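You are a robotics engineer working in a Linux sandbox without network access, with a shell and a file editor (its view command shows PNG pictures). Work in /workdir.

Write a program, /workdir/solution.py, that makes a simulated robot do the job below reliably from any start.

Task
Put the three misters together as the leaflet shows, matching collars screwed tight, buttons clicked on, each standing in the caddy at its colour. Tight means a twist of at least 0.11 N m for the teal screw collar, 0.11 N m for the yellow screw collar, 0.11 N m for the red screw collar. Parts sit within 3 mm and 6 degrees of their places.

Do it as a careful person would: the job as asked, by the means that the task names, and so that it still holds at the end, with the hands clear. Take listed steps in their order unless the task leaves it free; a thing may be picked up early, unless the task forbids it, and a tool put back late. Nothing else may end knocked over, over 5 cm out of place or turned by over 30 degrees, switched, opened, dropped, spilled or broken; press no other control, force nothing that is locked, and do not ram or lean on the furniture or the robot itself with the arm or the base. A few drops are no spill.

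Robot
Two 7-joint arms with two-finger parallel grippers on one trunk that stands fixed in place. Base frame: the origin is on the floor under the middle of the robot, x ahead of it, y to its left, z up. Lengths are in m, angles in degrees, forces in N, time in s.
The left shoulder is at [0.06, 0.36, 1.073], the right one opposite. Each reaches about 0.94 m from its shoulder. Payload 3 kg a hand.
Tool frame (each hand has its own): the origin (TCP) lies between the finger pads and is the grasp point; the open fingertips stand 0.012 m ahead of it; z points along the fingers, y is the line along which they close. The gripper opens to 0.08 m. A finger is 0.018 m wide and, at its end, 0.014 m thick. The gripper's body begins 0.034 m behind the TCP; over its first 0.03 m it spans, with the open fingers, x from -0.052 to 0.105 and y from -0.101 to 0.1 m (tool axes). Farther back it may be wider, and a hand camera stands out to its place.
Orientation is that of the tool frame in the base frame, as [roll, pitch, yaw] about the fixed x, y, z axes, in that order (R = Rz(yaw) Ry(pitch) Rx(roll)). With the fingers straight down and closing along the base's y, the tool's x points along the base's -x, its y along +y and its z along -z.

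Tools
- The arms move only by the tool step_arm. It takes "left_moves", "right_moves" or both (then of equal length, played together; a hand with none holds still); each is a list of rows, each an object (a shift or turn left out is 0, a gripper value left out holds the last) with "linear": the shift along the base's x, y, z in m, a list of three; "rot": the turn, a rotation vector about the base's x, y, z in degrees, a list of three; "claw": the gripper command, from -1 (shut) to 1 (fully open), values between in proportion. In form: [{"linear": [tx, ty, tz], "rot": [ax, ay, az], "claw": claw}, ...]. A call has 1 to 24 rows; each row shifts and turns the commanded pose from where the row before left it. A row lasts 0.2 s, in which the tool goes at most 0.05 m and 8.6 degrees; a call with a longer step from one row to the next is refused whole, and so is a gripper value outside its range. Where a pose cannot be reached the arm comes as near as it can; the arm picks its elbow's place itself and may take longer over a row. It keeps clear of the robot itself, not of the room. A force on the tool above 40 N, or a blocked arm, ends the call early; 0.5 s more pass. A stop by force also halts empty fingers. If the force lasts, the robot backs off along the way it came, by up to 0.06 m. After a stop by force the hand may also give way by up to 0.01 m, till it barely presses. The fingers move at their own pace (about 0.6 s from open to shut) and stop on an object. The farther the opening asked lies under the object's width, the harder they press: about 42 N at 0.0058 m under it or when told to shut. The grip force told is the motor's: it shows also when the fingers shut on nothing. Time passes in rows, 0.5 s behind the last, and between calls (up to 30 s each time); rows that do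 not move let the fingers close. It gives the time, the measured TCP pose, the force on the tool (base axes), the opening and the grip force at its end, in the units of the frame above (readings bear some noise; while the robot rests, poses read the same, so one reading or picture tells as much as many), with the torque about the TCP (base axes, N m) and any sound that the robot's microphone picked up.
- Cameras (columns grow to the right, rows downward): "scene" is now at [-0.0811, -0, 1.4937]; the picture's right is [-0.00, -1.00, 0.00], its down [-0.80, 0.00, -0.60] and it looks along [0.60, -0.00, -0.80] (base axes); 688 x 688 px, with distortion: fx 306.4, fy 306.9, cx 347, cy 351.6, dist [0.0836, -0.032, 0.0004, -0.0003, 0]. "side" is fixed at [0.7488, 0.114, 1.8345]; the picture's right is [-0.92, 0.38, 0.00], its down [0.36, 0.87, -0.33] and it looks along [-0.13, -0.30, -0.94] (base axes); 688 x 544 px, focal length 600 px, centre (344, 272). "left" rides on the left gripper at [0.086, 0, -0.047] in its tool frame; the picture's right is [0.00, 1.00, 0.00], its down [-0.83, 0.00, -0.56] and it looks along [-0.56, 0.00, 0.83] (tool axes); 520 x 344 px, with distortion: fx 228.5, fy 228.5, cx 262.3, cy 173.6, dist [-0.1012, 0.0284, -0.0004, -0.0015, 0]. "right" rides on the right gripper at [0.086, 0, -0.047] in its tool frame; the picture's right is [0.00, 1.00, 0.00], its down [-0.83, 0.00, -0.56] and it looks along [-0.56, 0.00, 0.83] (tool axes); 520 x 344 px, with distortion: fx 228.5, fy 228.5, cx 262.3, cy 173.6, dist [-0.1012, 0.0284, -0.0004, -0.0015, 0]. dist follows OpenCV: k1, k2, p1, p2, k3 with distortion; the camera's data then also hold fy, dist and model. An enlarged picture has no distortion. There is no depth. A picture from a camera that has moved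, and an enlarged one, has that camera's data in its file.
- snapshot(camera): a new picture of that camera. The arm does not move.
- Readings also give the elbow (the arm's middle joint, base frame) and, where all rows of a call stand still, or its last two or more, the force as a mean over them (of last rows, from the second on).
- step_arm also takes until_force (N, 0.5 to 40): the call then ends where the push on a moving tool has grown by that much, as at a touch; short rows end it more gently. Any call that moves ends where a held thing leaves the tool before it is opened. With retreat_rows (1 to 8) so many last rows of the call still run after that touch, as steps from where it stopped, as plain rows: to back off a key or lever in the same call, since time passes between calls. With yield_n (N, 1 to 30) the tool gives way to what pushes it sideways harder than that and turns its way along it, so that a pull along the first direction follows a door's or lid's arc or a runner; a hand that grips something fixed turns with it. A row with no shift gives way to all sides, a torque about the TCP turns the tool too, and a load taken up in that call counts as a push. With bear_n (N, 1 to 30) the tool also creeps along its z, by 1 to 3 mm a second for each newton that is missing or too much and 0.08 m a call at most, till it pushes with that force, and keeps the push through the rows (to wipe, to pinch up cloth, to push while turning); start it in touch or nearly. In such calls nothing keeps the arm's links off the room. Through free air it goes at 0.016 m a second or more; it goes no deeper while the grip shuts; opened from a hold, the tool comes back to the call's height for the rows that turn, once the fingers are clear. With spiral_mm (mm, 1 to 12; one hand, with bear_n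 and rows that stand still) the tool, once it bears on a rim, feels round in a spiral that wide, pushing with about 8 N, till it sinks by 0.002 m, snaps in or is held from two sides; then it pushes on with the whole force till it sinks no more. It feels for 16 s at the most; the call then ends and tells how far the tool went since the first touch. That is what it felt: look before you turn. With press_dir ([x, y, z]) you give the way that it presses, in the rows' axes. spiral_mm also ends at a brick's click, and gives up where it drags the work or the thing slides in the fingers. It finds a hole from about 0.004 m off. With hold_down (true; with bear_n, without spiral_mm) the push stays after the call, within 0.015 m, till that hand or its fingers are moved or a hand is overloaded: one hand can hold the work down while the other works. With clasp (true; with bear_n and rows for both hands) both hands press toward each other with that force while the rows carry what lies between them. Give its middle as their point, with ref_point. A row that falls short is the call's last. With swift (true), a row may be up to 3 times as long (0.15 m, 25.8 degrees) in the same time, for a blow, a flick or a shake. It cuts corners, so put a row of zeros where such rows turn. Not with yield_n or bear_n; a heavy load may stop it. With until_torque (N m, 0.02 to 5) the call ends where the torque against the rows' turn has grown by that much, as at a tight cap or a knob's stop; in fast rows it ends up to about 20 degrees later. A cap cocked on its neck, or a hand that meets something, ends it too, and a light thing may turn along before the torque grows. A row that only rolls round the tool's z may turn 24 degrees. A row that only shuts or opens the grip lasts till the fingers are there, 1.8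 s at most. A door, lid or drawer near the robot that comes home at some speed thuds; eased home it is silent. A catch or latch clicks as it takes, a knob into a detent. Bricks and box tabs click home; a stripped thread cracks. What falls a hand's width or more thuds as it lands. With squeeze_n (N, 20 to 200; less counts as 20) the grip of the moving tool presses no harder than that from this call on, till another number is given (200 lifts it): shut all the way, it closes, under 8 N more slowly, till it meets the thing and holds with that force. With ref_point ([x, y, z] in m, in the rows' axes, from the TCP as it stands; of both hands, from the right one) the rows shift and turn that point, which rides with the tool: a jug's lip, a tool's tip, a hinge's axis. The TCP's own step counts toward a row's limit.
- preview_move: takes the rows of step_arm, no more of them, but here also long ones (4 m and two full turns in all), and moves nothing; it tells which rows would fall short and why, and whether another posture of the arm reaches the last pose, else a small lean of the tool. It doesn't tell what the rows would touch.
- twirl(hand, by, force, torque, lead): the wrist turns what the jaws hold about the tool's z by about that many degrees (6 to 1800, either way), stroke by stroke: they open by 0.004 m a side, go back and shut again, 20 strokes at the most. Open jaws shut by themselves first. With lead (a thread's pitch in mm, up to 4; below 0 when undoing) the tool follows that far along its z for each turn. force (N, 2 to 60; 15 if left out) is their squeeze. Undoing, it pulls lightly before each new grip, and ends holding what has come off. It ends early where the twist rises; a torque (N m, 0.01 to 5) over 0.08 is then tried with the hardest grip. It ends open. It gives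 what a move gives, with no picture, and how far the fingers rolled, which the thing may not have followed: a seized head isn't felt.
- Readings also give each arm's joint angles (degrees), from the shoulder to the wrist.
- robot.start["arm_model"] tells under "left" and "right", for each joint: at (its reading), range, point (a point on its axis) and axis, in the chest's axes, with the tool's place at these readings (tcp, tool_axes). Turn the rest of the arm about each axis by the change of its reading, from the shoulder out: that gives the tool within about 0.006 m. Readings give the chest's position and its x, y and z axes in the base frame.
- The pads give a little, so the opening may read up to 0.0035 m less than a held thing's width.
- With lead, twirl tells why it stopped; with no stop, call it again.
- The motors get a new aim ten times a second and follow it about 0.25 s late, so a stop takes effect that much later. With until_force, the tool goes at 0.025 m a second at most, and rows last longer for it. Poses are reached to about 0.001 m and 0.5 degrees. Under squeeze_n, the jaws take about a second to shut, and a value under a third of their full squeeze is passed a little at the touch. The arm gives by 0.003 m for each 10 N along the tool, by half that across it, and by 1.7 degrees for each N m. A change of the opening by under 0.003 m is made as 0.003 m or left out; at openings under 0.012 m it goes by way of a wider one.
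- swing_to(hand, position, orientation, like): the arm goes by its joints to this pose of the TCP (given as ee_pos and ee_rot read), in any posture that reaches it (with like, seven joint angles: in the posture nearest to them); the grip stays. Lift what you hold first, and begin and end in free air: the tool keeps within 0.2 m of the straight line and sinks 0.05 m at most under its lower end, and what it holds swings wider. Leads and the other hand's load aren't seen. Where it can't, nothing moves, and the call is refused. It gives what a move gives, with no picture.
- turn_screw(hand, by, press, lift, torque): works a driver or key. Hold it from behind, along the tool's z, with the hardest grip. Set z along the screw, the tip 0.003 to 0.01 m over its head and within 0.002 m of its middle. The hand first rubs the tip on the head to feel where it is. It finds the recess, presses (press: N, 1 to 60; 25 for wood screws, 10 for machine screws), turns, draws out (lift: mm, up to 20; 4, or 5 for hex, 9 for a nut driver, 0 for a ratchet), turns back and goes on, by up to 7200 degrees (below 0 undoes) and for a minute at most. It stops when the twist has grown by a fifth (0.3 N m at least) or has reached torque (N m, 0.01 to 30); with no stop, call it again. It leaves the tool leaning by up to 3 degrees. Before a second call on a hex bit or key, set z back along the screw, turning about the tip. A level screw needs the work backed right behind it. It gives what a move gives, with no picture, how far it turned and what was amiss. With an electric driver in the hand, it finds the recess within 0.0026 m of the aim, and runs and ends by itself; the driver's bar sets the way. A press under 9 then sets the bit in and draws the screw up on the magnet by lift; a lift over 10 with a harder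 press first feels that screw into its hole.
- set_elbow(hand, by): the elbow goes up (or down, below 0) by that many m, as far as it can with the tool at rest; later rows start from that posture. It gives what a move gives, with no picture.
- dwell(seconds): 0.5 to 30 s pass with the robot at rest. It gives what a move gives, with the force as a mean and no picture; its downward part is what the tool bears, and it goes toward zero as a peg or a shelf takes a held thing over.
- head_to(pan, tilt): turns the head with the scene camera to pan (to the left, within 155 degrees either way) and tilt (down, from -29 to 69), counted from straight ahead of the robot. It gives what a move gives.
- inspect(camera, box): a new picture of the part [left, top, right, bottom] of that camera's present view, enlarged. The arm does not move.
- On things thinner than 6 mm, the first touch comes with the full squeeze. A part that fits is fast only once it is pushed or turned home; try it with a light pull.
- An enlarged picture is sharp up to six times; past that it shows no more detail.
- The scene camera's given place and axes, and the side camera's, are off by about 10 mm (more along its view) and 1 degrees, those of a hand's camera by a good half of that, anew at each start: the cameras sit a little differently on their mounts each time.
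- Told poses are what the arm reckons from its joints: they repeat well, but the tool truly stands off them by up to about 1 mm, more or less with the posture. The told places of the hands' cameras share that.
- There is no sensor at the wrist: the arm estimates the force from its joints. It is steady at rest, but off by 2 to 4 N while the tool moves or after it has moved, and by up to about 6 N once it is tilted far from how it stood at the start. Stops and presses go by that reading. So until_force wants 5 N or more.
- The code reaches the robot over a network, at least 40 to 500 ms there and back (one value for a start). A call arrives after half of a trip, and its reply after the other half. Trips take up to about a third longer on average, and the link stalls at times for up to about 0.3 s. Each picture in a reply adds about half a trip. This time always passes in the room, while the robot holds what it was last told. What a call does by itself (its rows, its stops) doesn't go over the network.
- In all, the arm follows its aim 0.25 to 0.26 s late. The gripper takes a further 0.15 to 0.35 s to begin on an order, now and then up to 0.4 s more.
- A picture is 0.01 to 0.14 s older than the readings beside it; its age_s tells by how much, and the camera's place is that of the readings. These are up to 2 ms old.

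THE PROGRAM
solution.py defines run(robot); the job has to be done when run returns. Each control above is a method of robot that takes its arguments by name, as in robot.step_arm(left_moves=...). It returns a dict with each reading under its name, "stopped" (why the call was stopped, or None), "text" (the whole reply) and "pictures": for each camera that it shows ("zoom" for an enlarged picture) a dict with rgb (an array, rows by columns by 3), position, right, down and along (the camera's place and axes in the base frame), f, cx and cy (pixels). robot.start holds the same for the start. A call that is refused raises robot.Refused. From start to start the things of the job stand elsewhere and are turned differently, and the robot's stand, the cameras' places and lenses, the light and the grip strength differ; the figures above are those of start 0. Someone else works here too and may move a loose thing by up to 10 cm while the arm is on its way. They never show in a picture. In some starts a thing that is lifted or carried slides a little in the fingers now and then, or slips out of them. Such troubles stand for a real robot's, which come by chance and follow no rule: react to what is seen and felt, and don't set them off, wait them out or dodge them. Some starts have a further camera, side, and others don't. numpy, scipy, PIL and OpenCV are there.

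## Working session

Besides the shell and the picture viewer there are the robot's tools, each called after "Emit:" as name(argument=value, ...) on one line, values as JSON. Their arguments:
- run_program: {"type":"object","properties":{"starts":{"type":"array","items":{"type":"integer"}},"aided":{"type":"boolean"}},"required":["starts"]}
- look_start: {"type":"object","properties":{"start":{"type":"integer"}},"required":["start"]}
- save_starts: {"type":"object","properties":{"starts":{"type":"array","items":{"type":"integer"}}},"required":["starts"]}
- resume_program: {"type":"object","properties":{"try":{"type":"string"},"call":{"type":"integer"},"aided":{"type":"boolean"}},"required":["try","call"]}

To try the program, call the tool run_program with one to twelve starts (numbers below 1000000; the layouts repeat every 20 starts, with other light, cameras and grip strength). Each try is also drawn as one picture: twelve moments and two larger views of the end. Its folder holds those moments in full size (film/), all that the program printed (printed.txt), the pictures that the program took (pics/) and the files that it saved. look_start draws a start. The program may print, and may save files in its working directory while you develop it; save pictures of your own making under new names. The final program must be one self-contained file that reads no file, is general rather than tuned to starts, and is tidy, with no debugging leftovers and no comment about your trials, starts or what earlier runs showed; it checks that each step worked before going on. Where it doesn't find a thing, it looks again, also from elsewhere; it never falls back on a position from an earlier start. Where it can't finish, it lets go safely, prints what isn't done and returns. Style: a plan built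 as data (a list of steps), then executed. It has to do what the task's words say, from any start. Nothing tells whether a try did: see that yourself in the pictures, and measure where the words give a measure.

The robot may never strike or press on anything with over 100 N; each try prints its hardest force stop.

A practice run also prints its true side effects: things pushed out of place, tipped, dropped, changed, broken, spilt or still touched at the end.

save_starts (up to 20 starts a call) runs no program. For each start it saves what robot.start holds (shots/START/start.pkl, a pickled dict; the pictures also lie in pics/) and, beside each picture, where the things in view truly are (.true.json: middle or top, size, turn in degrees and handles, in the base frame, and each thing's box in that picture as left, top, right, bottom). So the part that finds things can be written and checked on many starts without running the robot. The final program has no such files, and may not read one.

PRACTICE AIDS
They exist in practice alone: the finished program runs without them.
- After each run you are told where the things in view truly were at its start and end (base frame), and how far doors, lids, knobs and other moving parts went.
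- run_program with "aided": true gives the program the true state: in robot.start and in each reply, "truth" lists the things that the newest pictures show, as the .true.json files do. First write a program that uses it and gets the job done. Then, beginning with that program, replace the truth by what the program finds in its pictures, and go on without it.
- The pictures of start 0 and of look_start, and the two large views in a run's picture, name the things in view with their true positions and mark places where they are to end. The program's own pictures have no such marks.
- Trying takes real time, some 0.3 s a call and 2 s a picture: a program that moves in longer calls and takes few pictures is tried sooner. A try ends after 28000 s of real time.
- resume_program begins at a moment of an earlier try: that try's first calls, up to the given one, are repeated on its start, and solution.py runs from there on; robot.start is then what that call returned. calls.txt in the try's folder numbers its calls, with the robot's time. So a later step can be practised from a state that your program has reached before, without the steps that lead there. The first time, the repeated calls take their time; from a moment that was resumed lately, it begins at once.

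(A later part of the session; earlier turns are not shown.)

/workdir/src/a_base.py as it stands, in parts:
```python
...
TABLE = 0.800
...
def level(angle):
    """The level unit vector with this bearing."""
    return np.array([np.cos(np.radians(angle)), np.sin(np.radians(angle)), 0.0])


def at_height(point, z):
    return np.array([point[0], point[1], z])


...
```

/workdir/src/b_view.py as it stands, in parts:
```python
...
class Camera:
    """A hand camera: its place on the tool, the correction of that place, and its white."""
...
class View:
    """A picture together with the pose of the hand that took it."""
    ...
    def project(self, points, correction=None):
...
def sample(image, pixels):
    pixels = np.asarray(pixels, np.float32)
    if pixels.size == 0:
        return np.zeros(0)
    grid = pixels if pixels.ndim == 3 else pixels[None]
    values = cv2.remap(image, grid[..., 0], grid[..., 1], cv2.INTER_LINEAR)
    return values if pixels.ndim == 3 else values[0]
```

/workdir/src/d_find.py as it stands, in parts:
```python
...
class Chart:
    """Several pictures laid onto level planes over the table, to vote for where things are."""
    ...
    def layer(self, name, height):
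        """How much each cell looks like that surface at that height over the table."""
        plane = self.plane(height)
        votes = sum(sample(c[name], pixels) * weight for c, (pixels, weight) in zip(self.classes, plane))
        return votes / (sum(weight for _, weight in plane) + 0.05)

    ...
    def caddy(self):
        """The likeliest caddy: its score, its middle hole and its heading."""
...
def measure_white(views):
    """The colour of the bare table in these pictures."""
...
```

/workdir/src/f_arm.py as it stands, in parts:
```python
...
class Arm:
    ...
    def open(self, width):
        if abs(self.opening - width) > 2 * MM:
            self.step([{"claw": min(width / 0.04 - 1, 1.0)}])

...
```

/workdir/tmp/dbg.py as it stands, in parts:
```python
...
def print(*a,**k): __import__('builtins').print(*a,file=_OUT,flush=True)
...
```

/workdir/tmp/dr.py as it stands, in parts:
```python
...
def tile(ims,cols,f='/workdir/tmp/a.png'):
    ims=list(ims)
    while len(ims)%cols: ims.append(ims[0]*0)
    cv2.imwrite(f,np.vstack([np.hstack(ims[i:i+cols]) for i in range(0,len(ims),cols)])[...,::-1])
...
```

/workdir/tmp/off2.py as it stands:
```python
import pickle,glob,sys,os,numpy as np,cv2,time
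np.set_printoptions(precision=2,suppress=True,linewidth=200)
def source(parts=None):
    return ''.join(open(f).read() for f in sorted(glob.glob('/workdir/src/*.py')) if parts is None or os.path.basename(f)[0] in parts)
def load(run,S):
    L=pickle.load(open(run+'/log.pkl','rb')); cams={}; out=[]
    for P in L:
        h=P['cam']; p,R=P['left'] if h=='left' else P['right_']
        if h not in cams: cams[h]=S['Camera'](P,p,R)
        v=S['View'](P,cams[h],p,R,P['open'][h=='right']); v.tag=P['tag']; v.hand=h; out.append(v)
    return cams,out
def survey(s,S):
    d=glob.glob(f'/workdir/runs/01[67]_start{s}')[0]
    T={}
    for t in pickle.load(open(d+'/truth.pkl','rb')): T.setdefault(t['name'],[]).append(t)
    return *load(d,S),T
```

```bash
cd /workdir; cat > tmp/c1.py <<'EOF'
from dr import *
exec(source())
ims=[]
for run in ('030_start62','030_start67','030_start69'):
    L=pickle.load(open(f'runs/{run}/log.pkl','rb'))
    P=L[0]; c=Camera.__new__(Camera); c.place,c.axes=P['mount']; c.correction=np.zeros(6); c.white=None
    V=[View(dict(P,rgb=cv2.imdecode(P['jpg'],1)),c,P['tcp'],P['axes'],P['open']) for P in L[:8]]
    c.white=measure_white(V); ch=Chart(V); r=ch.caddy(); print(run,c.white,r)
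    t=[t for t in L[4]['truth'] if 'caddy' in t['name']][0]; cen=np.array(t['centre'])
    for v in V:
        p=v.project((at_height(cen,TABLE+.032)+np.array([k*.0325*level(t['yaw'])-.028*level(t['yaw']+90)*0 for k in (-1,1)]))); rgb=(sample(v.smooth,p)/c.white).astype(np.float32)
        print('   ',cv2.cvtColor(rgb[None],cv2.COLOR_RGB2HSV)[0].round(2).tolist())
    w=ch.layer('wood',.032)
    ims.append(np.hstack([V[4].rgb,V[5].rgb,cv2.resize(np.dstack([w*255]*3).astype(np.uint8),(380,344))]))
tile(ims,1)
EOF
python tmp/c1.py
```

```text
030_start62 [206.09 204.52 200.69] (0.2489057183265686, array([ 0.61, -0.03,  0.8 ]), 318)
    [[32.20000076293945, 0.38999998569488525, 1.0], [32.970001220703125, 0.3700000047683716, 1.0]]
    [[32.36000061035156, 0.3799999952316284, 1.059999942779541], [33.040000915527344, 0.36000001430511475, 1.059999942779541]]
    [[34.099998474121094, 0.3799999952316284, 0.9700000286102295], [32.79999923706055, 0.3700000047683716, 0.9800000190734863]]
    [[33.060001373291016, 0.3700000047683716, 1.0], [33.709999084472656, 0.3799999952316284, 1.0099999904632568]]
    [[31.290000915527344, 0.47999998927116394, 0.5199999809265137], [33.310001373291016, 0.3799999952316284, 0.7599999904632568]]
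    [[32.619998931884766, 0.3499999940395355, 0.9599999785423279], [32.16999816894531, 0.33000001311302185, 0.8299999833106995]]
    [[34.040000915527344, 0.3700000047683716, 0.8899999856948853], [32.5, 0.3400000035762787, 0.8500000238418579]]
    [[32.2400016784668, 0.4099999964237213, 0.5600000023841858], [31.790000915527344, 0.49000000953674316, 0.3499999940395355]]
030_start67 [254.13 252.93 238.45] (0.3135794997215271, array([0.56, 0.03, 0.8 ]), 306)
    [[36.189998626708984, 0.36000001430511475, 1.0], [46.91999816894531, 0.28999999165534973, 1.0]]
    [[46.04999923706055, 0.30000001192092896, 1.0], [61.33000183105469, 0.25, 1.0099999904632568]]
    [[40.900001525878906, 0.3199999928474426, 1.0], [54.34000015258789, 0.27000001072883606, 1.0]]
    [[37.33000183105469, 0.3499999940395355, 1.0], [48.36000061035156, 0.30000001192092896, 1.0]]
    [[29.299999237060547, 0.41999998688697815, 0.9900000095367432], [33.040000915527344, 0.4000000059604645, 1.0]]
    [[39.220001220703125, 0.3499999940395355, 1.0], [40.470001220703125, 0.3499999940395355, 1.0]]
    [[34.400001525878906, 0.3700000047683716, 1.0], [39.81999969482422, 0.36000001430511475, 1.0]]
    [[39.97999954223633, 0.33000001311302185, 1.0], [48.02000045776367, 0.28999999165534973, 1.0]]
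030_start69 [189.65 193.61 190.5 ] (0.6429694890975952, array([0.57, 0.08, 0.8 ]), 30)
    [[33.25, 0.3700000047683716, 0.9200000166893005], [33.38999938964844, 0.3400000035762787, 0.9700000286102295]]
    [[33.2400016784668, 0.36000001430511475, 1.0299999713897705], [31.700000762939453, 0.3400000035762787, 1.090000033378601]]
    [[33.08000183105469, 0.36000001430511475, 1.100000023841858], [32.529998779296875, 0.3499999940395355, 1.149999976158142]]
    [[33.779998779296875, 0.3799999952316284, 1.0499999523162842], [32.7400016784668, 0.36000001430511475, 1.1200000047683716]]
    [[33.84000015258789, 0.3799999952316284, 0.9800000190734863], [32.45000076293945, 0.36000001430511475, 1.0299999713897705]]
    [[33.91999816894531, 0.3799999952316284, 0.9100000262260437], [32.61000061035156, 0.36000001430511475, 0.9700000286102295]]
    [[34.189998626708984, 0.36000001430511475, 0.8999999761581421], [32.95000076293945, 0.3700000047683716, 0.9900000095367432]]
    [[32.779998779296875, 0.3700000047683716, 1.0099999904632568], [32.040000915527344, 0.36000001430511475, 1.059999942779541]]
```

View /workdir/tmp/a.png

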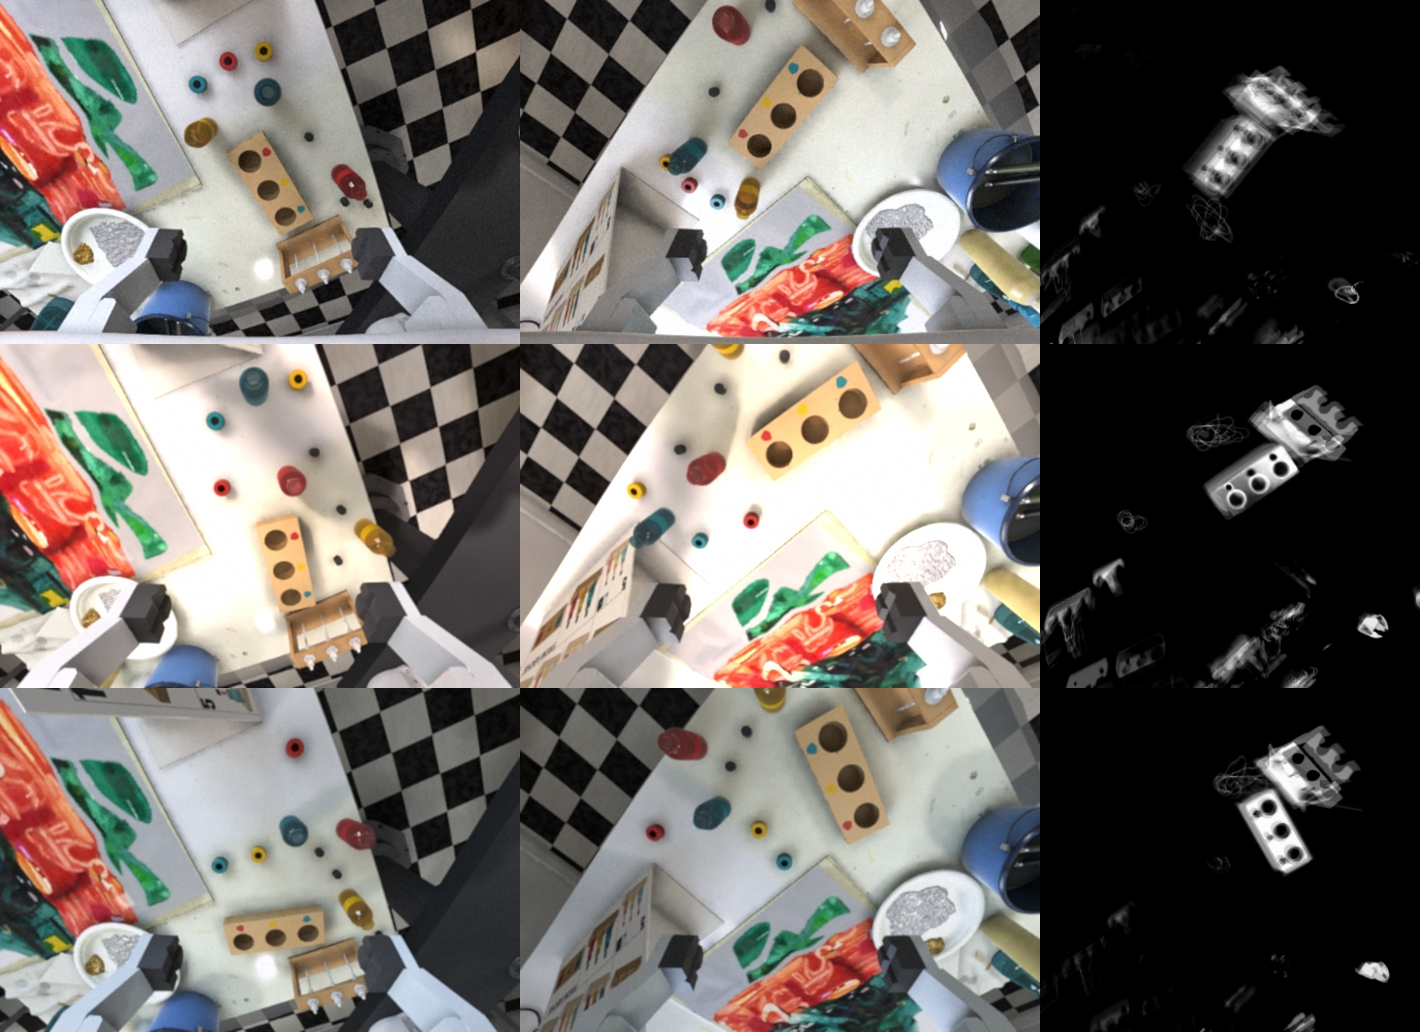

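```bash
cd /workdir && wc -l src/*.py && cat src/a_base.py src/b_view.py src/c_fit.py
```

```text
  129 src/a_base.py
  120 src/b_view.py
  199 src/c_fit.py
  178 src/d_find.py
  125 src/e_room.py
   86 src/e_search.py
  160 src/f_arm.py
  337 src/g_bench.py
  409 src/h_job.py
  315 src/i_job.py
   57 src/j_plan.py
 2115 total
"""Assemble three misters in their caddy: bottles, pumps, screw collars, buttons.

The two hand cameras survey the table and are calibrated on the caddy. The job is a
list of steps. Each step looks at its part and at the place where it goes, chooses an
arm and a way to hold the hand that clears everything else, and checks the result by
sight, by the height of the touch, by the twist or by the click.
"""
import copy
import itertools
from contextlib import contextmanager, suppress
from dataclasses import dataclass, field, replace

import cv2
import numpy as np
from scipy import ndimage
from scipy.optimize import least_squares
from scipy.spatial.transform import Rotation

MM = 0.001
UP = np.array([0.0, 0.0, 1.0])
COLOURS = ("teal", "yellow", "red")

# The workplace and the kit, in metres.
TABLE = 0.800
AREA = ((0.22, 1.06), (-0.50, 0.42))
PAIL_AREA = ((0.40, 1.00), (0.05, 0.65))
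CADDY_SIZE = (0.1954, 0.0756, 0.032)
CADDY_FLOOR = TABLE + 0.008
HOLE_RADIUS, HOLE_PITCH, HOLE_BACK, DAB_FRONT = 0.021, 0.065, 0.008, 0.032
STAND_SIZE = (0.152, 0.064, 0.100)
STAND_TOP_WIDTH, PUMP_PITCH = 0.044, 0.045
PAIL_RADIUS, PAIL_HEIGHT = 0.085, 0.125
LEAFLET_SIZE = (0.420, 0.195, 0.265)
LEAFLET_LEAN, LEAFLET_BORDER, LEAFLET_VOTES = 0.575, 0.014, 25

# How the work is done.
ATTEMPTS = 4
GOOD_FIT = 0.55             # share of a model's outline that has to lie on edges
SURE_FIT = 0.68             # with this share there is no need to look further
FAIR_FIT = 0.45             # the same for a part of a mister, which others partly hide
FULL_STRETCH = 0.714        # from shoulder to wrist
LOOK_RISE = 0.045           # the hand looks from this far above a grip
AWKWARD = 6.0               # a grip that costs more is avoided
LAYING_DOWN = 18.0          # the cost of laying a fallen part down elsewhere before standing it up
TILTS = (0, -7, 7, -14, 14, -20, 20)
STEEP_TILTS = (*TILTS, 25, -30, -40, -45, -50)
ALL_TILTS = np.arange(-55.0, 61.0, 5.0)
SKEWS = (0, -20, 20, -40, 40)
THREAD_TURN = 820           # degrees; the bottle turns along once its collar is down
SCREW_PRESS = 14            # N
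TIGHT = 0.18                # N m: the 0.11 asked, and a margin for the noise of the readings

# Where each hand takes its pictures of the table: TCP, heading, tilt.
SURVEY = {
    "right": ((0.48, -0.40, 1.15, 20, 0), (0.52, -0.46, 1.15, 25, 0), (0.54, -0.34, 1.16, 15, 0),
              (0.62, -0.28, 1.15, 60, -10), (0.66, -0.12, 1.14, 110, -15), (0.62, -0.02, 1.13, 0, -10),
              (0.60, 0.00, 1.13, -60, -10), (0.50, -0.06, 1.15, 0, -30)),
    "left": ((0.50, 0.22, 1.14, -30, -10), (0.60, 0.14, 1.13, -110, -10), (0.65, 0.07, 1.13, -50, -15),
             (0.56, 0.08, 1.13, 55, -10), (0.54, 0.06, 1.15, -10, -32)),
}


class Trouble(Exception):
    """A step did not go as it should."""


def unit(v):
    return v / np.maximum(np.linalg.norm(v, axis=-1, keepdims=True), 1e-12)


def turn(vector):
    """The rotation matrix of a rotation vector in degrees."""
    return Rotation.from_rotvec(np.array(vector, float), degrees=True).as_matrix()


def turn_between(start, end):
    return Rotation.from_matrix(end @ start.T).as_rotvec(degrees=True)


def wrap(angle):
    return (angle + 180.0) % 360.0 - 180.0


def bearing(v):
    return np.degrees(np.arctan2(v[1], v[0]))


def level(angle):
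    """The level unit vector with this bearing."""
    return np.array([np.cos(np.radians(angle)), np.sin(np.radians(angle)), 0.0])


def at_height(point, z):
    return np.array([point[0], point[1], z])


def apart(a, b):
    """The level distance between two points."""
    return float(np.hypot(a[0] - b[0], a[1] - b[1]))


def attitude(heading, tilt=0.0):
    """Tool axes with the camera looking along heading and the fingers tilted that way from down."""
    return turn([0, 0, heading]) @ turn([0, -tilt, 0]) @ np.diag([-1.0, 1.0, -1.0])


@dataclass(frozen=True)
class Pose:
    """A pose of the tool whose fingers close along a level line. The heading is not wrapped."""
    tcp: np.ndarray
    heading: float
    tilt: float = 0.0

    @property
    def axes(self):
        return attitude(self.heading, self.tilt)

    def shifted(self, shift):
        return Pose(self.tcp + shift, self.heading, self.tilt)

    def above(self, z):
        return Pose(at_height(self.tcp, max(z, self.tcp[2])), self.heading, self.tilt)

    def towards(self, goal, stride, swing):
        """The poses on the straight way to goal, in steps of at most stride and swing."""
        turns = np.array([goal.heading - self.heading, goal.tilt - self.tilt])
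        count = int(max(np.linalg.norm(goal.tcp - self.tcp) / stride, np.linalg.norm(turns) / swing)) + 1
        return [Pose(self.tcp + k * (goal.tcp - self.tcp), *((self.heading, self.tilt) + k * turns))
                for k in np.arange(1, count + 1) / count]


# ---------------------------------------------------------------------------- pictures

class Camera:
    """A hand camera: its place on the tool, the correction of that place, and its white."""

    def __init__(self, picture, tcp, axes):
        self.picture = picture
        self.place = axes.T @ (np.array(picture["position"]) - tcp)
        told = axes.T @ np.array([picture[k] for k in ("right", "down", "along")]).T
        self.axes = Rotation.from_matrix(told).as_matrix()
        self.correction, self.calibrated = np.zeros(6), False
        self.white = np.full(3, 180.0)

    def mount(self, correction=None):
        correction = self.correction if correction is None else correction
        return self.place + correction[:3], turn(correction[3:]) @ self.axes


class View:
    """A picture together with the pose of the hand that took it."""

    def __init__(self, picture, camera, tcp, axes, opening):
        self.rgb = np.ascontiguousarray(picture["rgb"])
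        self.camera, self.tcp, self.axes, self.opening = camera, tcp, axes, opening
        self.focal = np.array([picture["f"], picture.get("fy", picture["f"])], float)
        self.centre = np.array([picture["cx"], picture["cy"]], float) - 0.5
        dist = picture.get("dist")
        self.dist = np.zeros(5) if dist is None else np.array(dist, float)
        self.smooth = cv2.GaussianBlur(self.rgb.astype(np.float32), (0, 0), 0.8)
        self.light = cv2.GaussianBlur((self.rgb.astype(np.float32) / 255) ** 2.2, (0, 0), 0.8)
        self.open = np.ones(self.rgb.shape[:2], np.float32)
        for side in (-1, 1):
            corners = [(x, side * (opening / 2 + y), z)
                       for z, half, outer in ((0.0125, 0.009, 0.015), (-0.03, 0.011, 0.032))
                       for x in (-half, half) for y in (0, outer)]
            self.cover(tcp + np.array(corners) @ axes.T)

    def copy(self):
        """The same picture, in which other things can be marked as hidden."""
        twin = copy.copy(self)
        twin.open = self.open.copy()
        return twin

    def pose(self, correction=None):
        place, axes = self.camera.mount(correction)
        return self.tcp + self.axes @ place, self.axes @ axes

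    @property
    def eye(self):
        return self.pose()[0]

    def project(self, points, correction=None):
        eye, axes = self.pose(correction)
        local = (points - eye) @ axes
        depth = np.maximum(local[..., 2], 1e-4)
        x, y = local[..., 0] / depth, local[..., 1] / depth
        k1, k2, p1, p2, _ = self.dist
        r2 = np.minimum(x * x + y * y, 4.0)
        gain = 1 + k1 * r2 + k2 * r2 * r2
        bent = np.stack([x * gain + 2 * p1 * x * y + p2 * (r2 + 2 * x * x),
                         y * gain + p1 * (r2 + 2 * y * y) + 2 * p2 * x * y], -1)
        return np.clip(self.centre + self.focal * bent, -2e4, 2e4)

    def rays(self, pixels):
        flat = (pixels - self.centre) / self.focal
        flat = cv2.undistortPointsIter(flat[:, None], np.eye(3), self.dist, None, None,
                                       (cv2.TERM_CRITERIA_COUNT, 20, 0))[:, 0]
        return unit(np.c_[flat, np.ones(len(flat))] @ self.pose()[1].T)

    def scale(self, point):
        """Pixels per metre at that point."""
        eye, axes = self.pose()
        return self.focal[0] / max((point - eye) @ axes[:, 2], 0.02)

    def cover(self, points):
        """Mark what lies behind the convex hull of these points as hidden."""
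        hull = cv2.convexHull(np.round(self.project(points)).astype(np.int32))
        cv2.fillConvexPoly(self.open, hull, 0.0)
        cv2.polylines(self.open, [hull], True, 0.0, 7)

    def classes(self):
        """For each kind of surface, how much each pixel looks like it (0 to 1)."""
        rgb = self.smooth / self.camera.white.astype(np.float32)
        hue, saturation, value = cv2.split(cv2.cvtColor(rgb, cv2.COLOR_RGB2HSV))
        found = {name: (ramp(np.abs(wrap(hue - middle)), *width) * band(saturation, *sat)
                        * band(value, *val)).astype(np.float32)
                 for name, (middle, width, sat, val) in SURFACES.items()}
        ridge = cv2.morphologyEx(rgb[..., 2], cv2.MORPH_TOPHAT, cv2.getStructuringElement(cv2.MORPH_ELLIPSE, (15, 15)))
        return {**found, "white": found["pale"] * ramp(ridge / (rgb[..., 2] + 0.05), 0.03, 0.18)}


# Hue with its spread, and the soft limits of saturation and of brightness against the table.
SURFACES = {
    "teal": (193, (26, 15), (0.15, 0.28, 2, 3), (0.05, 0.12, 2, 3)),
    "yellow": (42, (13, 9), (0.42, 0.55, 2, 3), (0.2, 0.32, 2, 3)),
    "red": (356, (20, 13), (0.25, 0.4, 2, 3), (0.08, 0.18, 2, 3)),
    "blue": (215, (22, 12), (0.25, 0.4, 2, 3), (0.03, 0.06, 0.8, 1.0)),
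    "wood": (31, (14, 8), (0.18, 0.28, 0.5, 0.6), (0.45, 0.65, 2, 3)),
    "dark": (0, (400, 200), (-2, -1, 0.2, 0.3), (-2, -1, 0.4, 0.55)),
    "pale": (0, (400, 200), (-2, -1, 0.15, 0.25), (0.4, 0.55, 9, 10)),
}


def ramp(value, zero, one):
    return np.clip((value - zero) / (one - zero), 0, 1)


def band(value, low_zero, low_one, high_one, high_zero):
    return ramp(value, low_zero, low_one) * ramp(value, high_zero, high_one)


def sample(image, pixels):
    pixels = np.asarray(pixels, np.float32)
    if pixels.size == 0:
        return np.zeros(0)
    grid = pixels if pixels.ndim == 3 else pixels[None]
    values = cv2.remap(image, grid[..., 0], grid[..., 1], cv2.INTER_LINEAR)
    return values if pixels.ndim == 3 else values[0]


# ---------------------------------------------------------------------------- outlines

def circle(radius, z, count):
    angle = np.linspace(0, 2 * np.pi, count, endpoint=False)
    return np.c_[radius * np.cos(angle), radius * np.sin(angle), np.full(count, z)]


@dataclass(frozen=True)
class Shape:
    """A round part: (radius, height) pairs in mm from the foot up, and the rims of holes in its ends.

    A shape that is cut goes on below its lowest pair, so no edge shows there.
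    """
    profile: tuple
    rims: tuple = ()
    cut: bool = False

    @property
    def height(self):
        return self.profile[-1][1] * MM

    @property
    def radius(self):
        return max(r for r, _ in self.profile) * MM

    @property
    def length(self):
        return self.height - self.profile[0][1] * MM

    @property
    def middle(self):
        return (self.height - self.length / 2) * UP

    def rings(self):
        return np.array([circle(r * MM, z * MM, 48) for r, z in self.profile])

    def slices(self):
        """Radius and height in m, at even steps from end to end."""
        radii, heights = np.array(self.profile).T * MM
        steps = np.linspace(heights[0] + 2 * MM, heights[-1] - 2 * MM, int(self.length / (6 * MM)) + 2)
        return np.c_[np.interp(steps, heights, radii), steps]

    def mask(self, view, foot, axes):
        mask = np.zeros(view.open.shape, np.float32)
        rings = np.round(view.project(foot + self.rings() @ axes.T) * 16).astype(np.int32)
        for pair in zip(rings, rings[1:]):
            cv2.fillConvexPoly(mask, cv2.convexHull(np.vstack(pair)), 1.0, shift=4)
        return mask

    def outline(self, view, foot, axes):
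        """Points and tangents of the edges that show in the view, in the part's own frame."""
        eye = (view.eye - foot) @ axes
        points = [np.vstack([circle(r * MM, z * MM, int(4 * r) + 6) for r, z in self.profile[self.cut:]])]
        tangents = [np.cross(UP, points[0])]
        profile = np.array(self.profile) * MM
        for (r0, z0), (r1, z1) in zip(profile, profile[1:]):
            if z1 - z0 < 2 * MM:
                continue
            slope = (r1 - r0) / (z1 - z0)
            cosine = (r0 + slope * (eye[2] - z0)) / max(np.hypot(*eye[:2]), 1e-6)
            for side in (-1, 1) if abs(cosine) < 1 else ():
                out = level(bearing(eye) + side * np.degrees(np.arccos(cosine)))
                z = np.linspace(z0, z1, min(int((z1 - z0) / MM / 1.2) + 2, 24))[1:-1, None]
                points.append((r0 + slope * (z - z0)) * out + z * UP)
                tangents.append(np.tile(slope * out + UP, (len(z), 1)))
        points, tangents = np.vstack(points), unit(np.vstack(tangents))
        pixels, normals = image_edges(view, foot + points @ axes.T, tangents @ axes.T)
        mask = self.mask(view, foot, axes)
        free = np.minimum(sample(mask, pixels + 1.6 * normals), sample(mask, pixels - 1.6 * normals))
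        points, tangents = points[free < 0.3], tangents[free < 0.3]
        for r, z in self.rims:
            if eye[2] > z * MM > 0 or eye[2] < z == 0:
                rim = circle(r * MM, z * MM, 48)
                points, tangents = np.vstack([points, rim]), np.vstack([tangents, unit(np.cross(UP, rim))])
        return points, tangents


def raised(profile, by):
    return tuple((r, z + by) for r, z in profile)


SHOULDER = ((20.0, 73.4), (17.5, 79.0), (11.0, 84.0))
STEM = ((6.0, 14.5), (5.1, 15.8), (2.5, 15.8), (2.5, 22.5), (1.55, 23.9))
BOTTLE = Shape(((19.0, 0), (20.0, 1.0), *SHOULDER, (11.0, 99.0)))
NECK = Shape(((20.0, 45.0), *SHOULDER, (11.0, 99.0)), cut=True)
PUMP = Shape(((10.5, 0), (10.5, 2.0), (6.0, 2.0), *STEM))
WHOLE_PUMP = Shape(((1.5, -90.0), (1.5, -28.0), (5.5, -24.0), (5.5, 0), *PUMP.profile))
COLLAR = Shape(((14.5, 0), (14.5, 15.5), (13.0, 17.0)), rims=((11.7, 0), (7.0, 17.0)))
BUTTON = Shape(((7.95, 0), (7.95, 14.6), (7.35, 15.2)), rims=((2.7, 0),))


def capped(pump_height):
    """A collar with the stem of a pump whose flange lies this far above the collar's foot."""
    return Shape((*COLLAR.profile, (6.0, 17.0), *raised(STEM, pump_height / MM)))


CAPPED = capped(0.012)
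MISTER = Shape((*BOTTLE.profile[:-1], (11.0, 87.0), *raised(CAPPED.profile, 87.0)))
SHOULDERS = Shape((NECK.profile[0], *MISTER.profile[2:]), cut=True)


def image_edges(view, points, tangents, correction=None):
    pixels = view.project(points, correction)
    along = unit(view.project(points + 0.2 * MM * tangents, correction) - pixels)
    return pixels, np.c_[along[:, 1], -along[:, 0]]


def best_shift(view, pixels, normals, reach):
    """The shift of an outline in the picture that lays it on the most edges."""
    step = max(reach / 14, 1.0)
    image = cv2.GaussianBlur(view.smooth, (0, 0), 0.7 * step)
    span = np.arange(-reach, reach + 0.01, step)
    shifts = np.array([s for s in itertools.product(span, span) if np.hypot(*s) <= reach + 0.01])
    spots = pixels + shifts[:, None]
    change = np.linalg.norm(sample(image, spots + step * normals)
                            - sample(image, spots - step * normals), axis=2)
    score = (change / (change + 25) * sample(view.open, spots)).mean(1)
    return shifts[score.argmax()], step


def nearest_edges(view, pixels, normals, reach):
    """How far along each normal the clearest nearby edge lies, and how much it counts."""
    span = np.arange(-reach - 1, reach + 1.1, 0.5)
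    values = sample(view.light, pixels[:, None] + span[:, None] * normals[:, None])
    change = np.linalg.norm(values[:, 2:] - values[:, :-2], axis=2)
    contrast = 116 * change[:, 1:-1] / (values[:, 2:-2].mean(2) + 0.01) ** 0.55
    span = span[1:-1]
    peak = (change[:, 1:-1] >= change[:, :-2]) & (change[:, 1:-1] > change[:, 2:])
    near = 1 - 0.5 * (span[1:-1] / reach) ** 2
    index = (contrast * peak * near).argmax(1)
    rows = np.arange(len(index))
    before, top, after = (change[rows, index + k] for k in range(3))
    fine = 0.25 * (before - after) / np.minimum(before - 2 * top + after, -1e-6)
    weight = ramp(contrast[rows, index], 1.5, 6.0) * peak[rows, index]
    return span[index + 1] + np.clip(fine, -0.5, 0.5), weight


def align(views, outline, pose, start, spread, reach, correction=lambda x: None):
    """Fit the numbers x so that a model's edges lie on the pictures' edges.

    outline(view, x) gives edges in the model's frame, pose(x) that frame. The fit stays
    within about spread of start and looks for the model up to reach (m) away. Returns x
    and the share of the visible outline that has found an edge.
    """
    def shown(view, x):
        origin, axes = pose(x)
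        points, tangents = outline(view, x)
        pixels, normals = image_edges(view, origin + points @ axes.T, tangents @ axes.T, correction(x))
        seen = sample(view.open, pixels) > 0.99
        return points[seen], pixels[seen], normals[seen]

    def misfit(x, pairs, scale):
        origin, axes = pose(x)
        gaps = [((view.project(origin + points @ axes.T, correction(x)) - goals) * normals).sum(1)
                * weight / scale for view, points, goals, normals, weight in pairs]
        gaps = np.concatenate(gaps)
        return np.r_[0.4 * np.sign(gaps) * np.sqrt(np.log1p(gaps ** 2)), (x - start) / spread]

    start, spread = np.array(start, float), np.array(spread, float)
    x, window, share = start, None, 0.0
    for _ in range(6):
        pairs, steps, found = [], [], []
        for view in views:
            points, pixels, normals = shown(view, x)
            if len(points) < 12:
                continue
            if window is None:
                shift, step = best_shift(view, pixels, normals, reach * view.scale(pose(x)[0]))
                pixels = pixels + shift
                steps.append(step)
            offset, weight = nearest_edges(view, pixels, normals, window or 1.5 * step + 1)
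            pairs.append((view, points, pixels + offset[:, None] * normals, normals, weight))
            found.append(weight * (np.abs(offset) < 1.3))
        if not pairs:
            return x, 0.0
        share = float(np.concatenate(found).mean())
        if window is None:
            x = least_squares(misfit, x, args=(pairs, 3.0 * max(steps)), x_scale=spread).x
            x = least_squares(misfit, x, args=(pairs, max(steps)), x_scale=spread).x
            window = 1.5 * max(steps) + 2
        else:
            x = least_squares(misfit, x, args=(pairs, window / 5), x_scale=spread).x
            window = max(0.6 * window, 2.5)
    return x, share


def fit_upright(view, shape, foot, reach, rise=0.1 * MM):
    """Where near foot the shape stands, and the share of its outline that agrees."""
    axes = np.eye(3)
    return align([view], lambda v, x: shape.outline(v, x, axes), lambda x: (x, axes),
                 foot, (reach, reach, rise), reach)


def paint_share(view, shape, foot, axes, surface):
    """How much of the shape's place in the picture looks like that surface."""
    mask = shape.mask(view, foot, axes) * view.open
    return float((view.classes()[surface] * mask).sum() / (mask.sum() + 1))
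```

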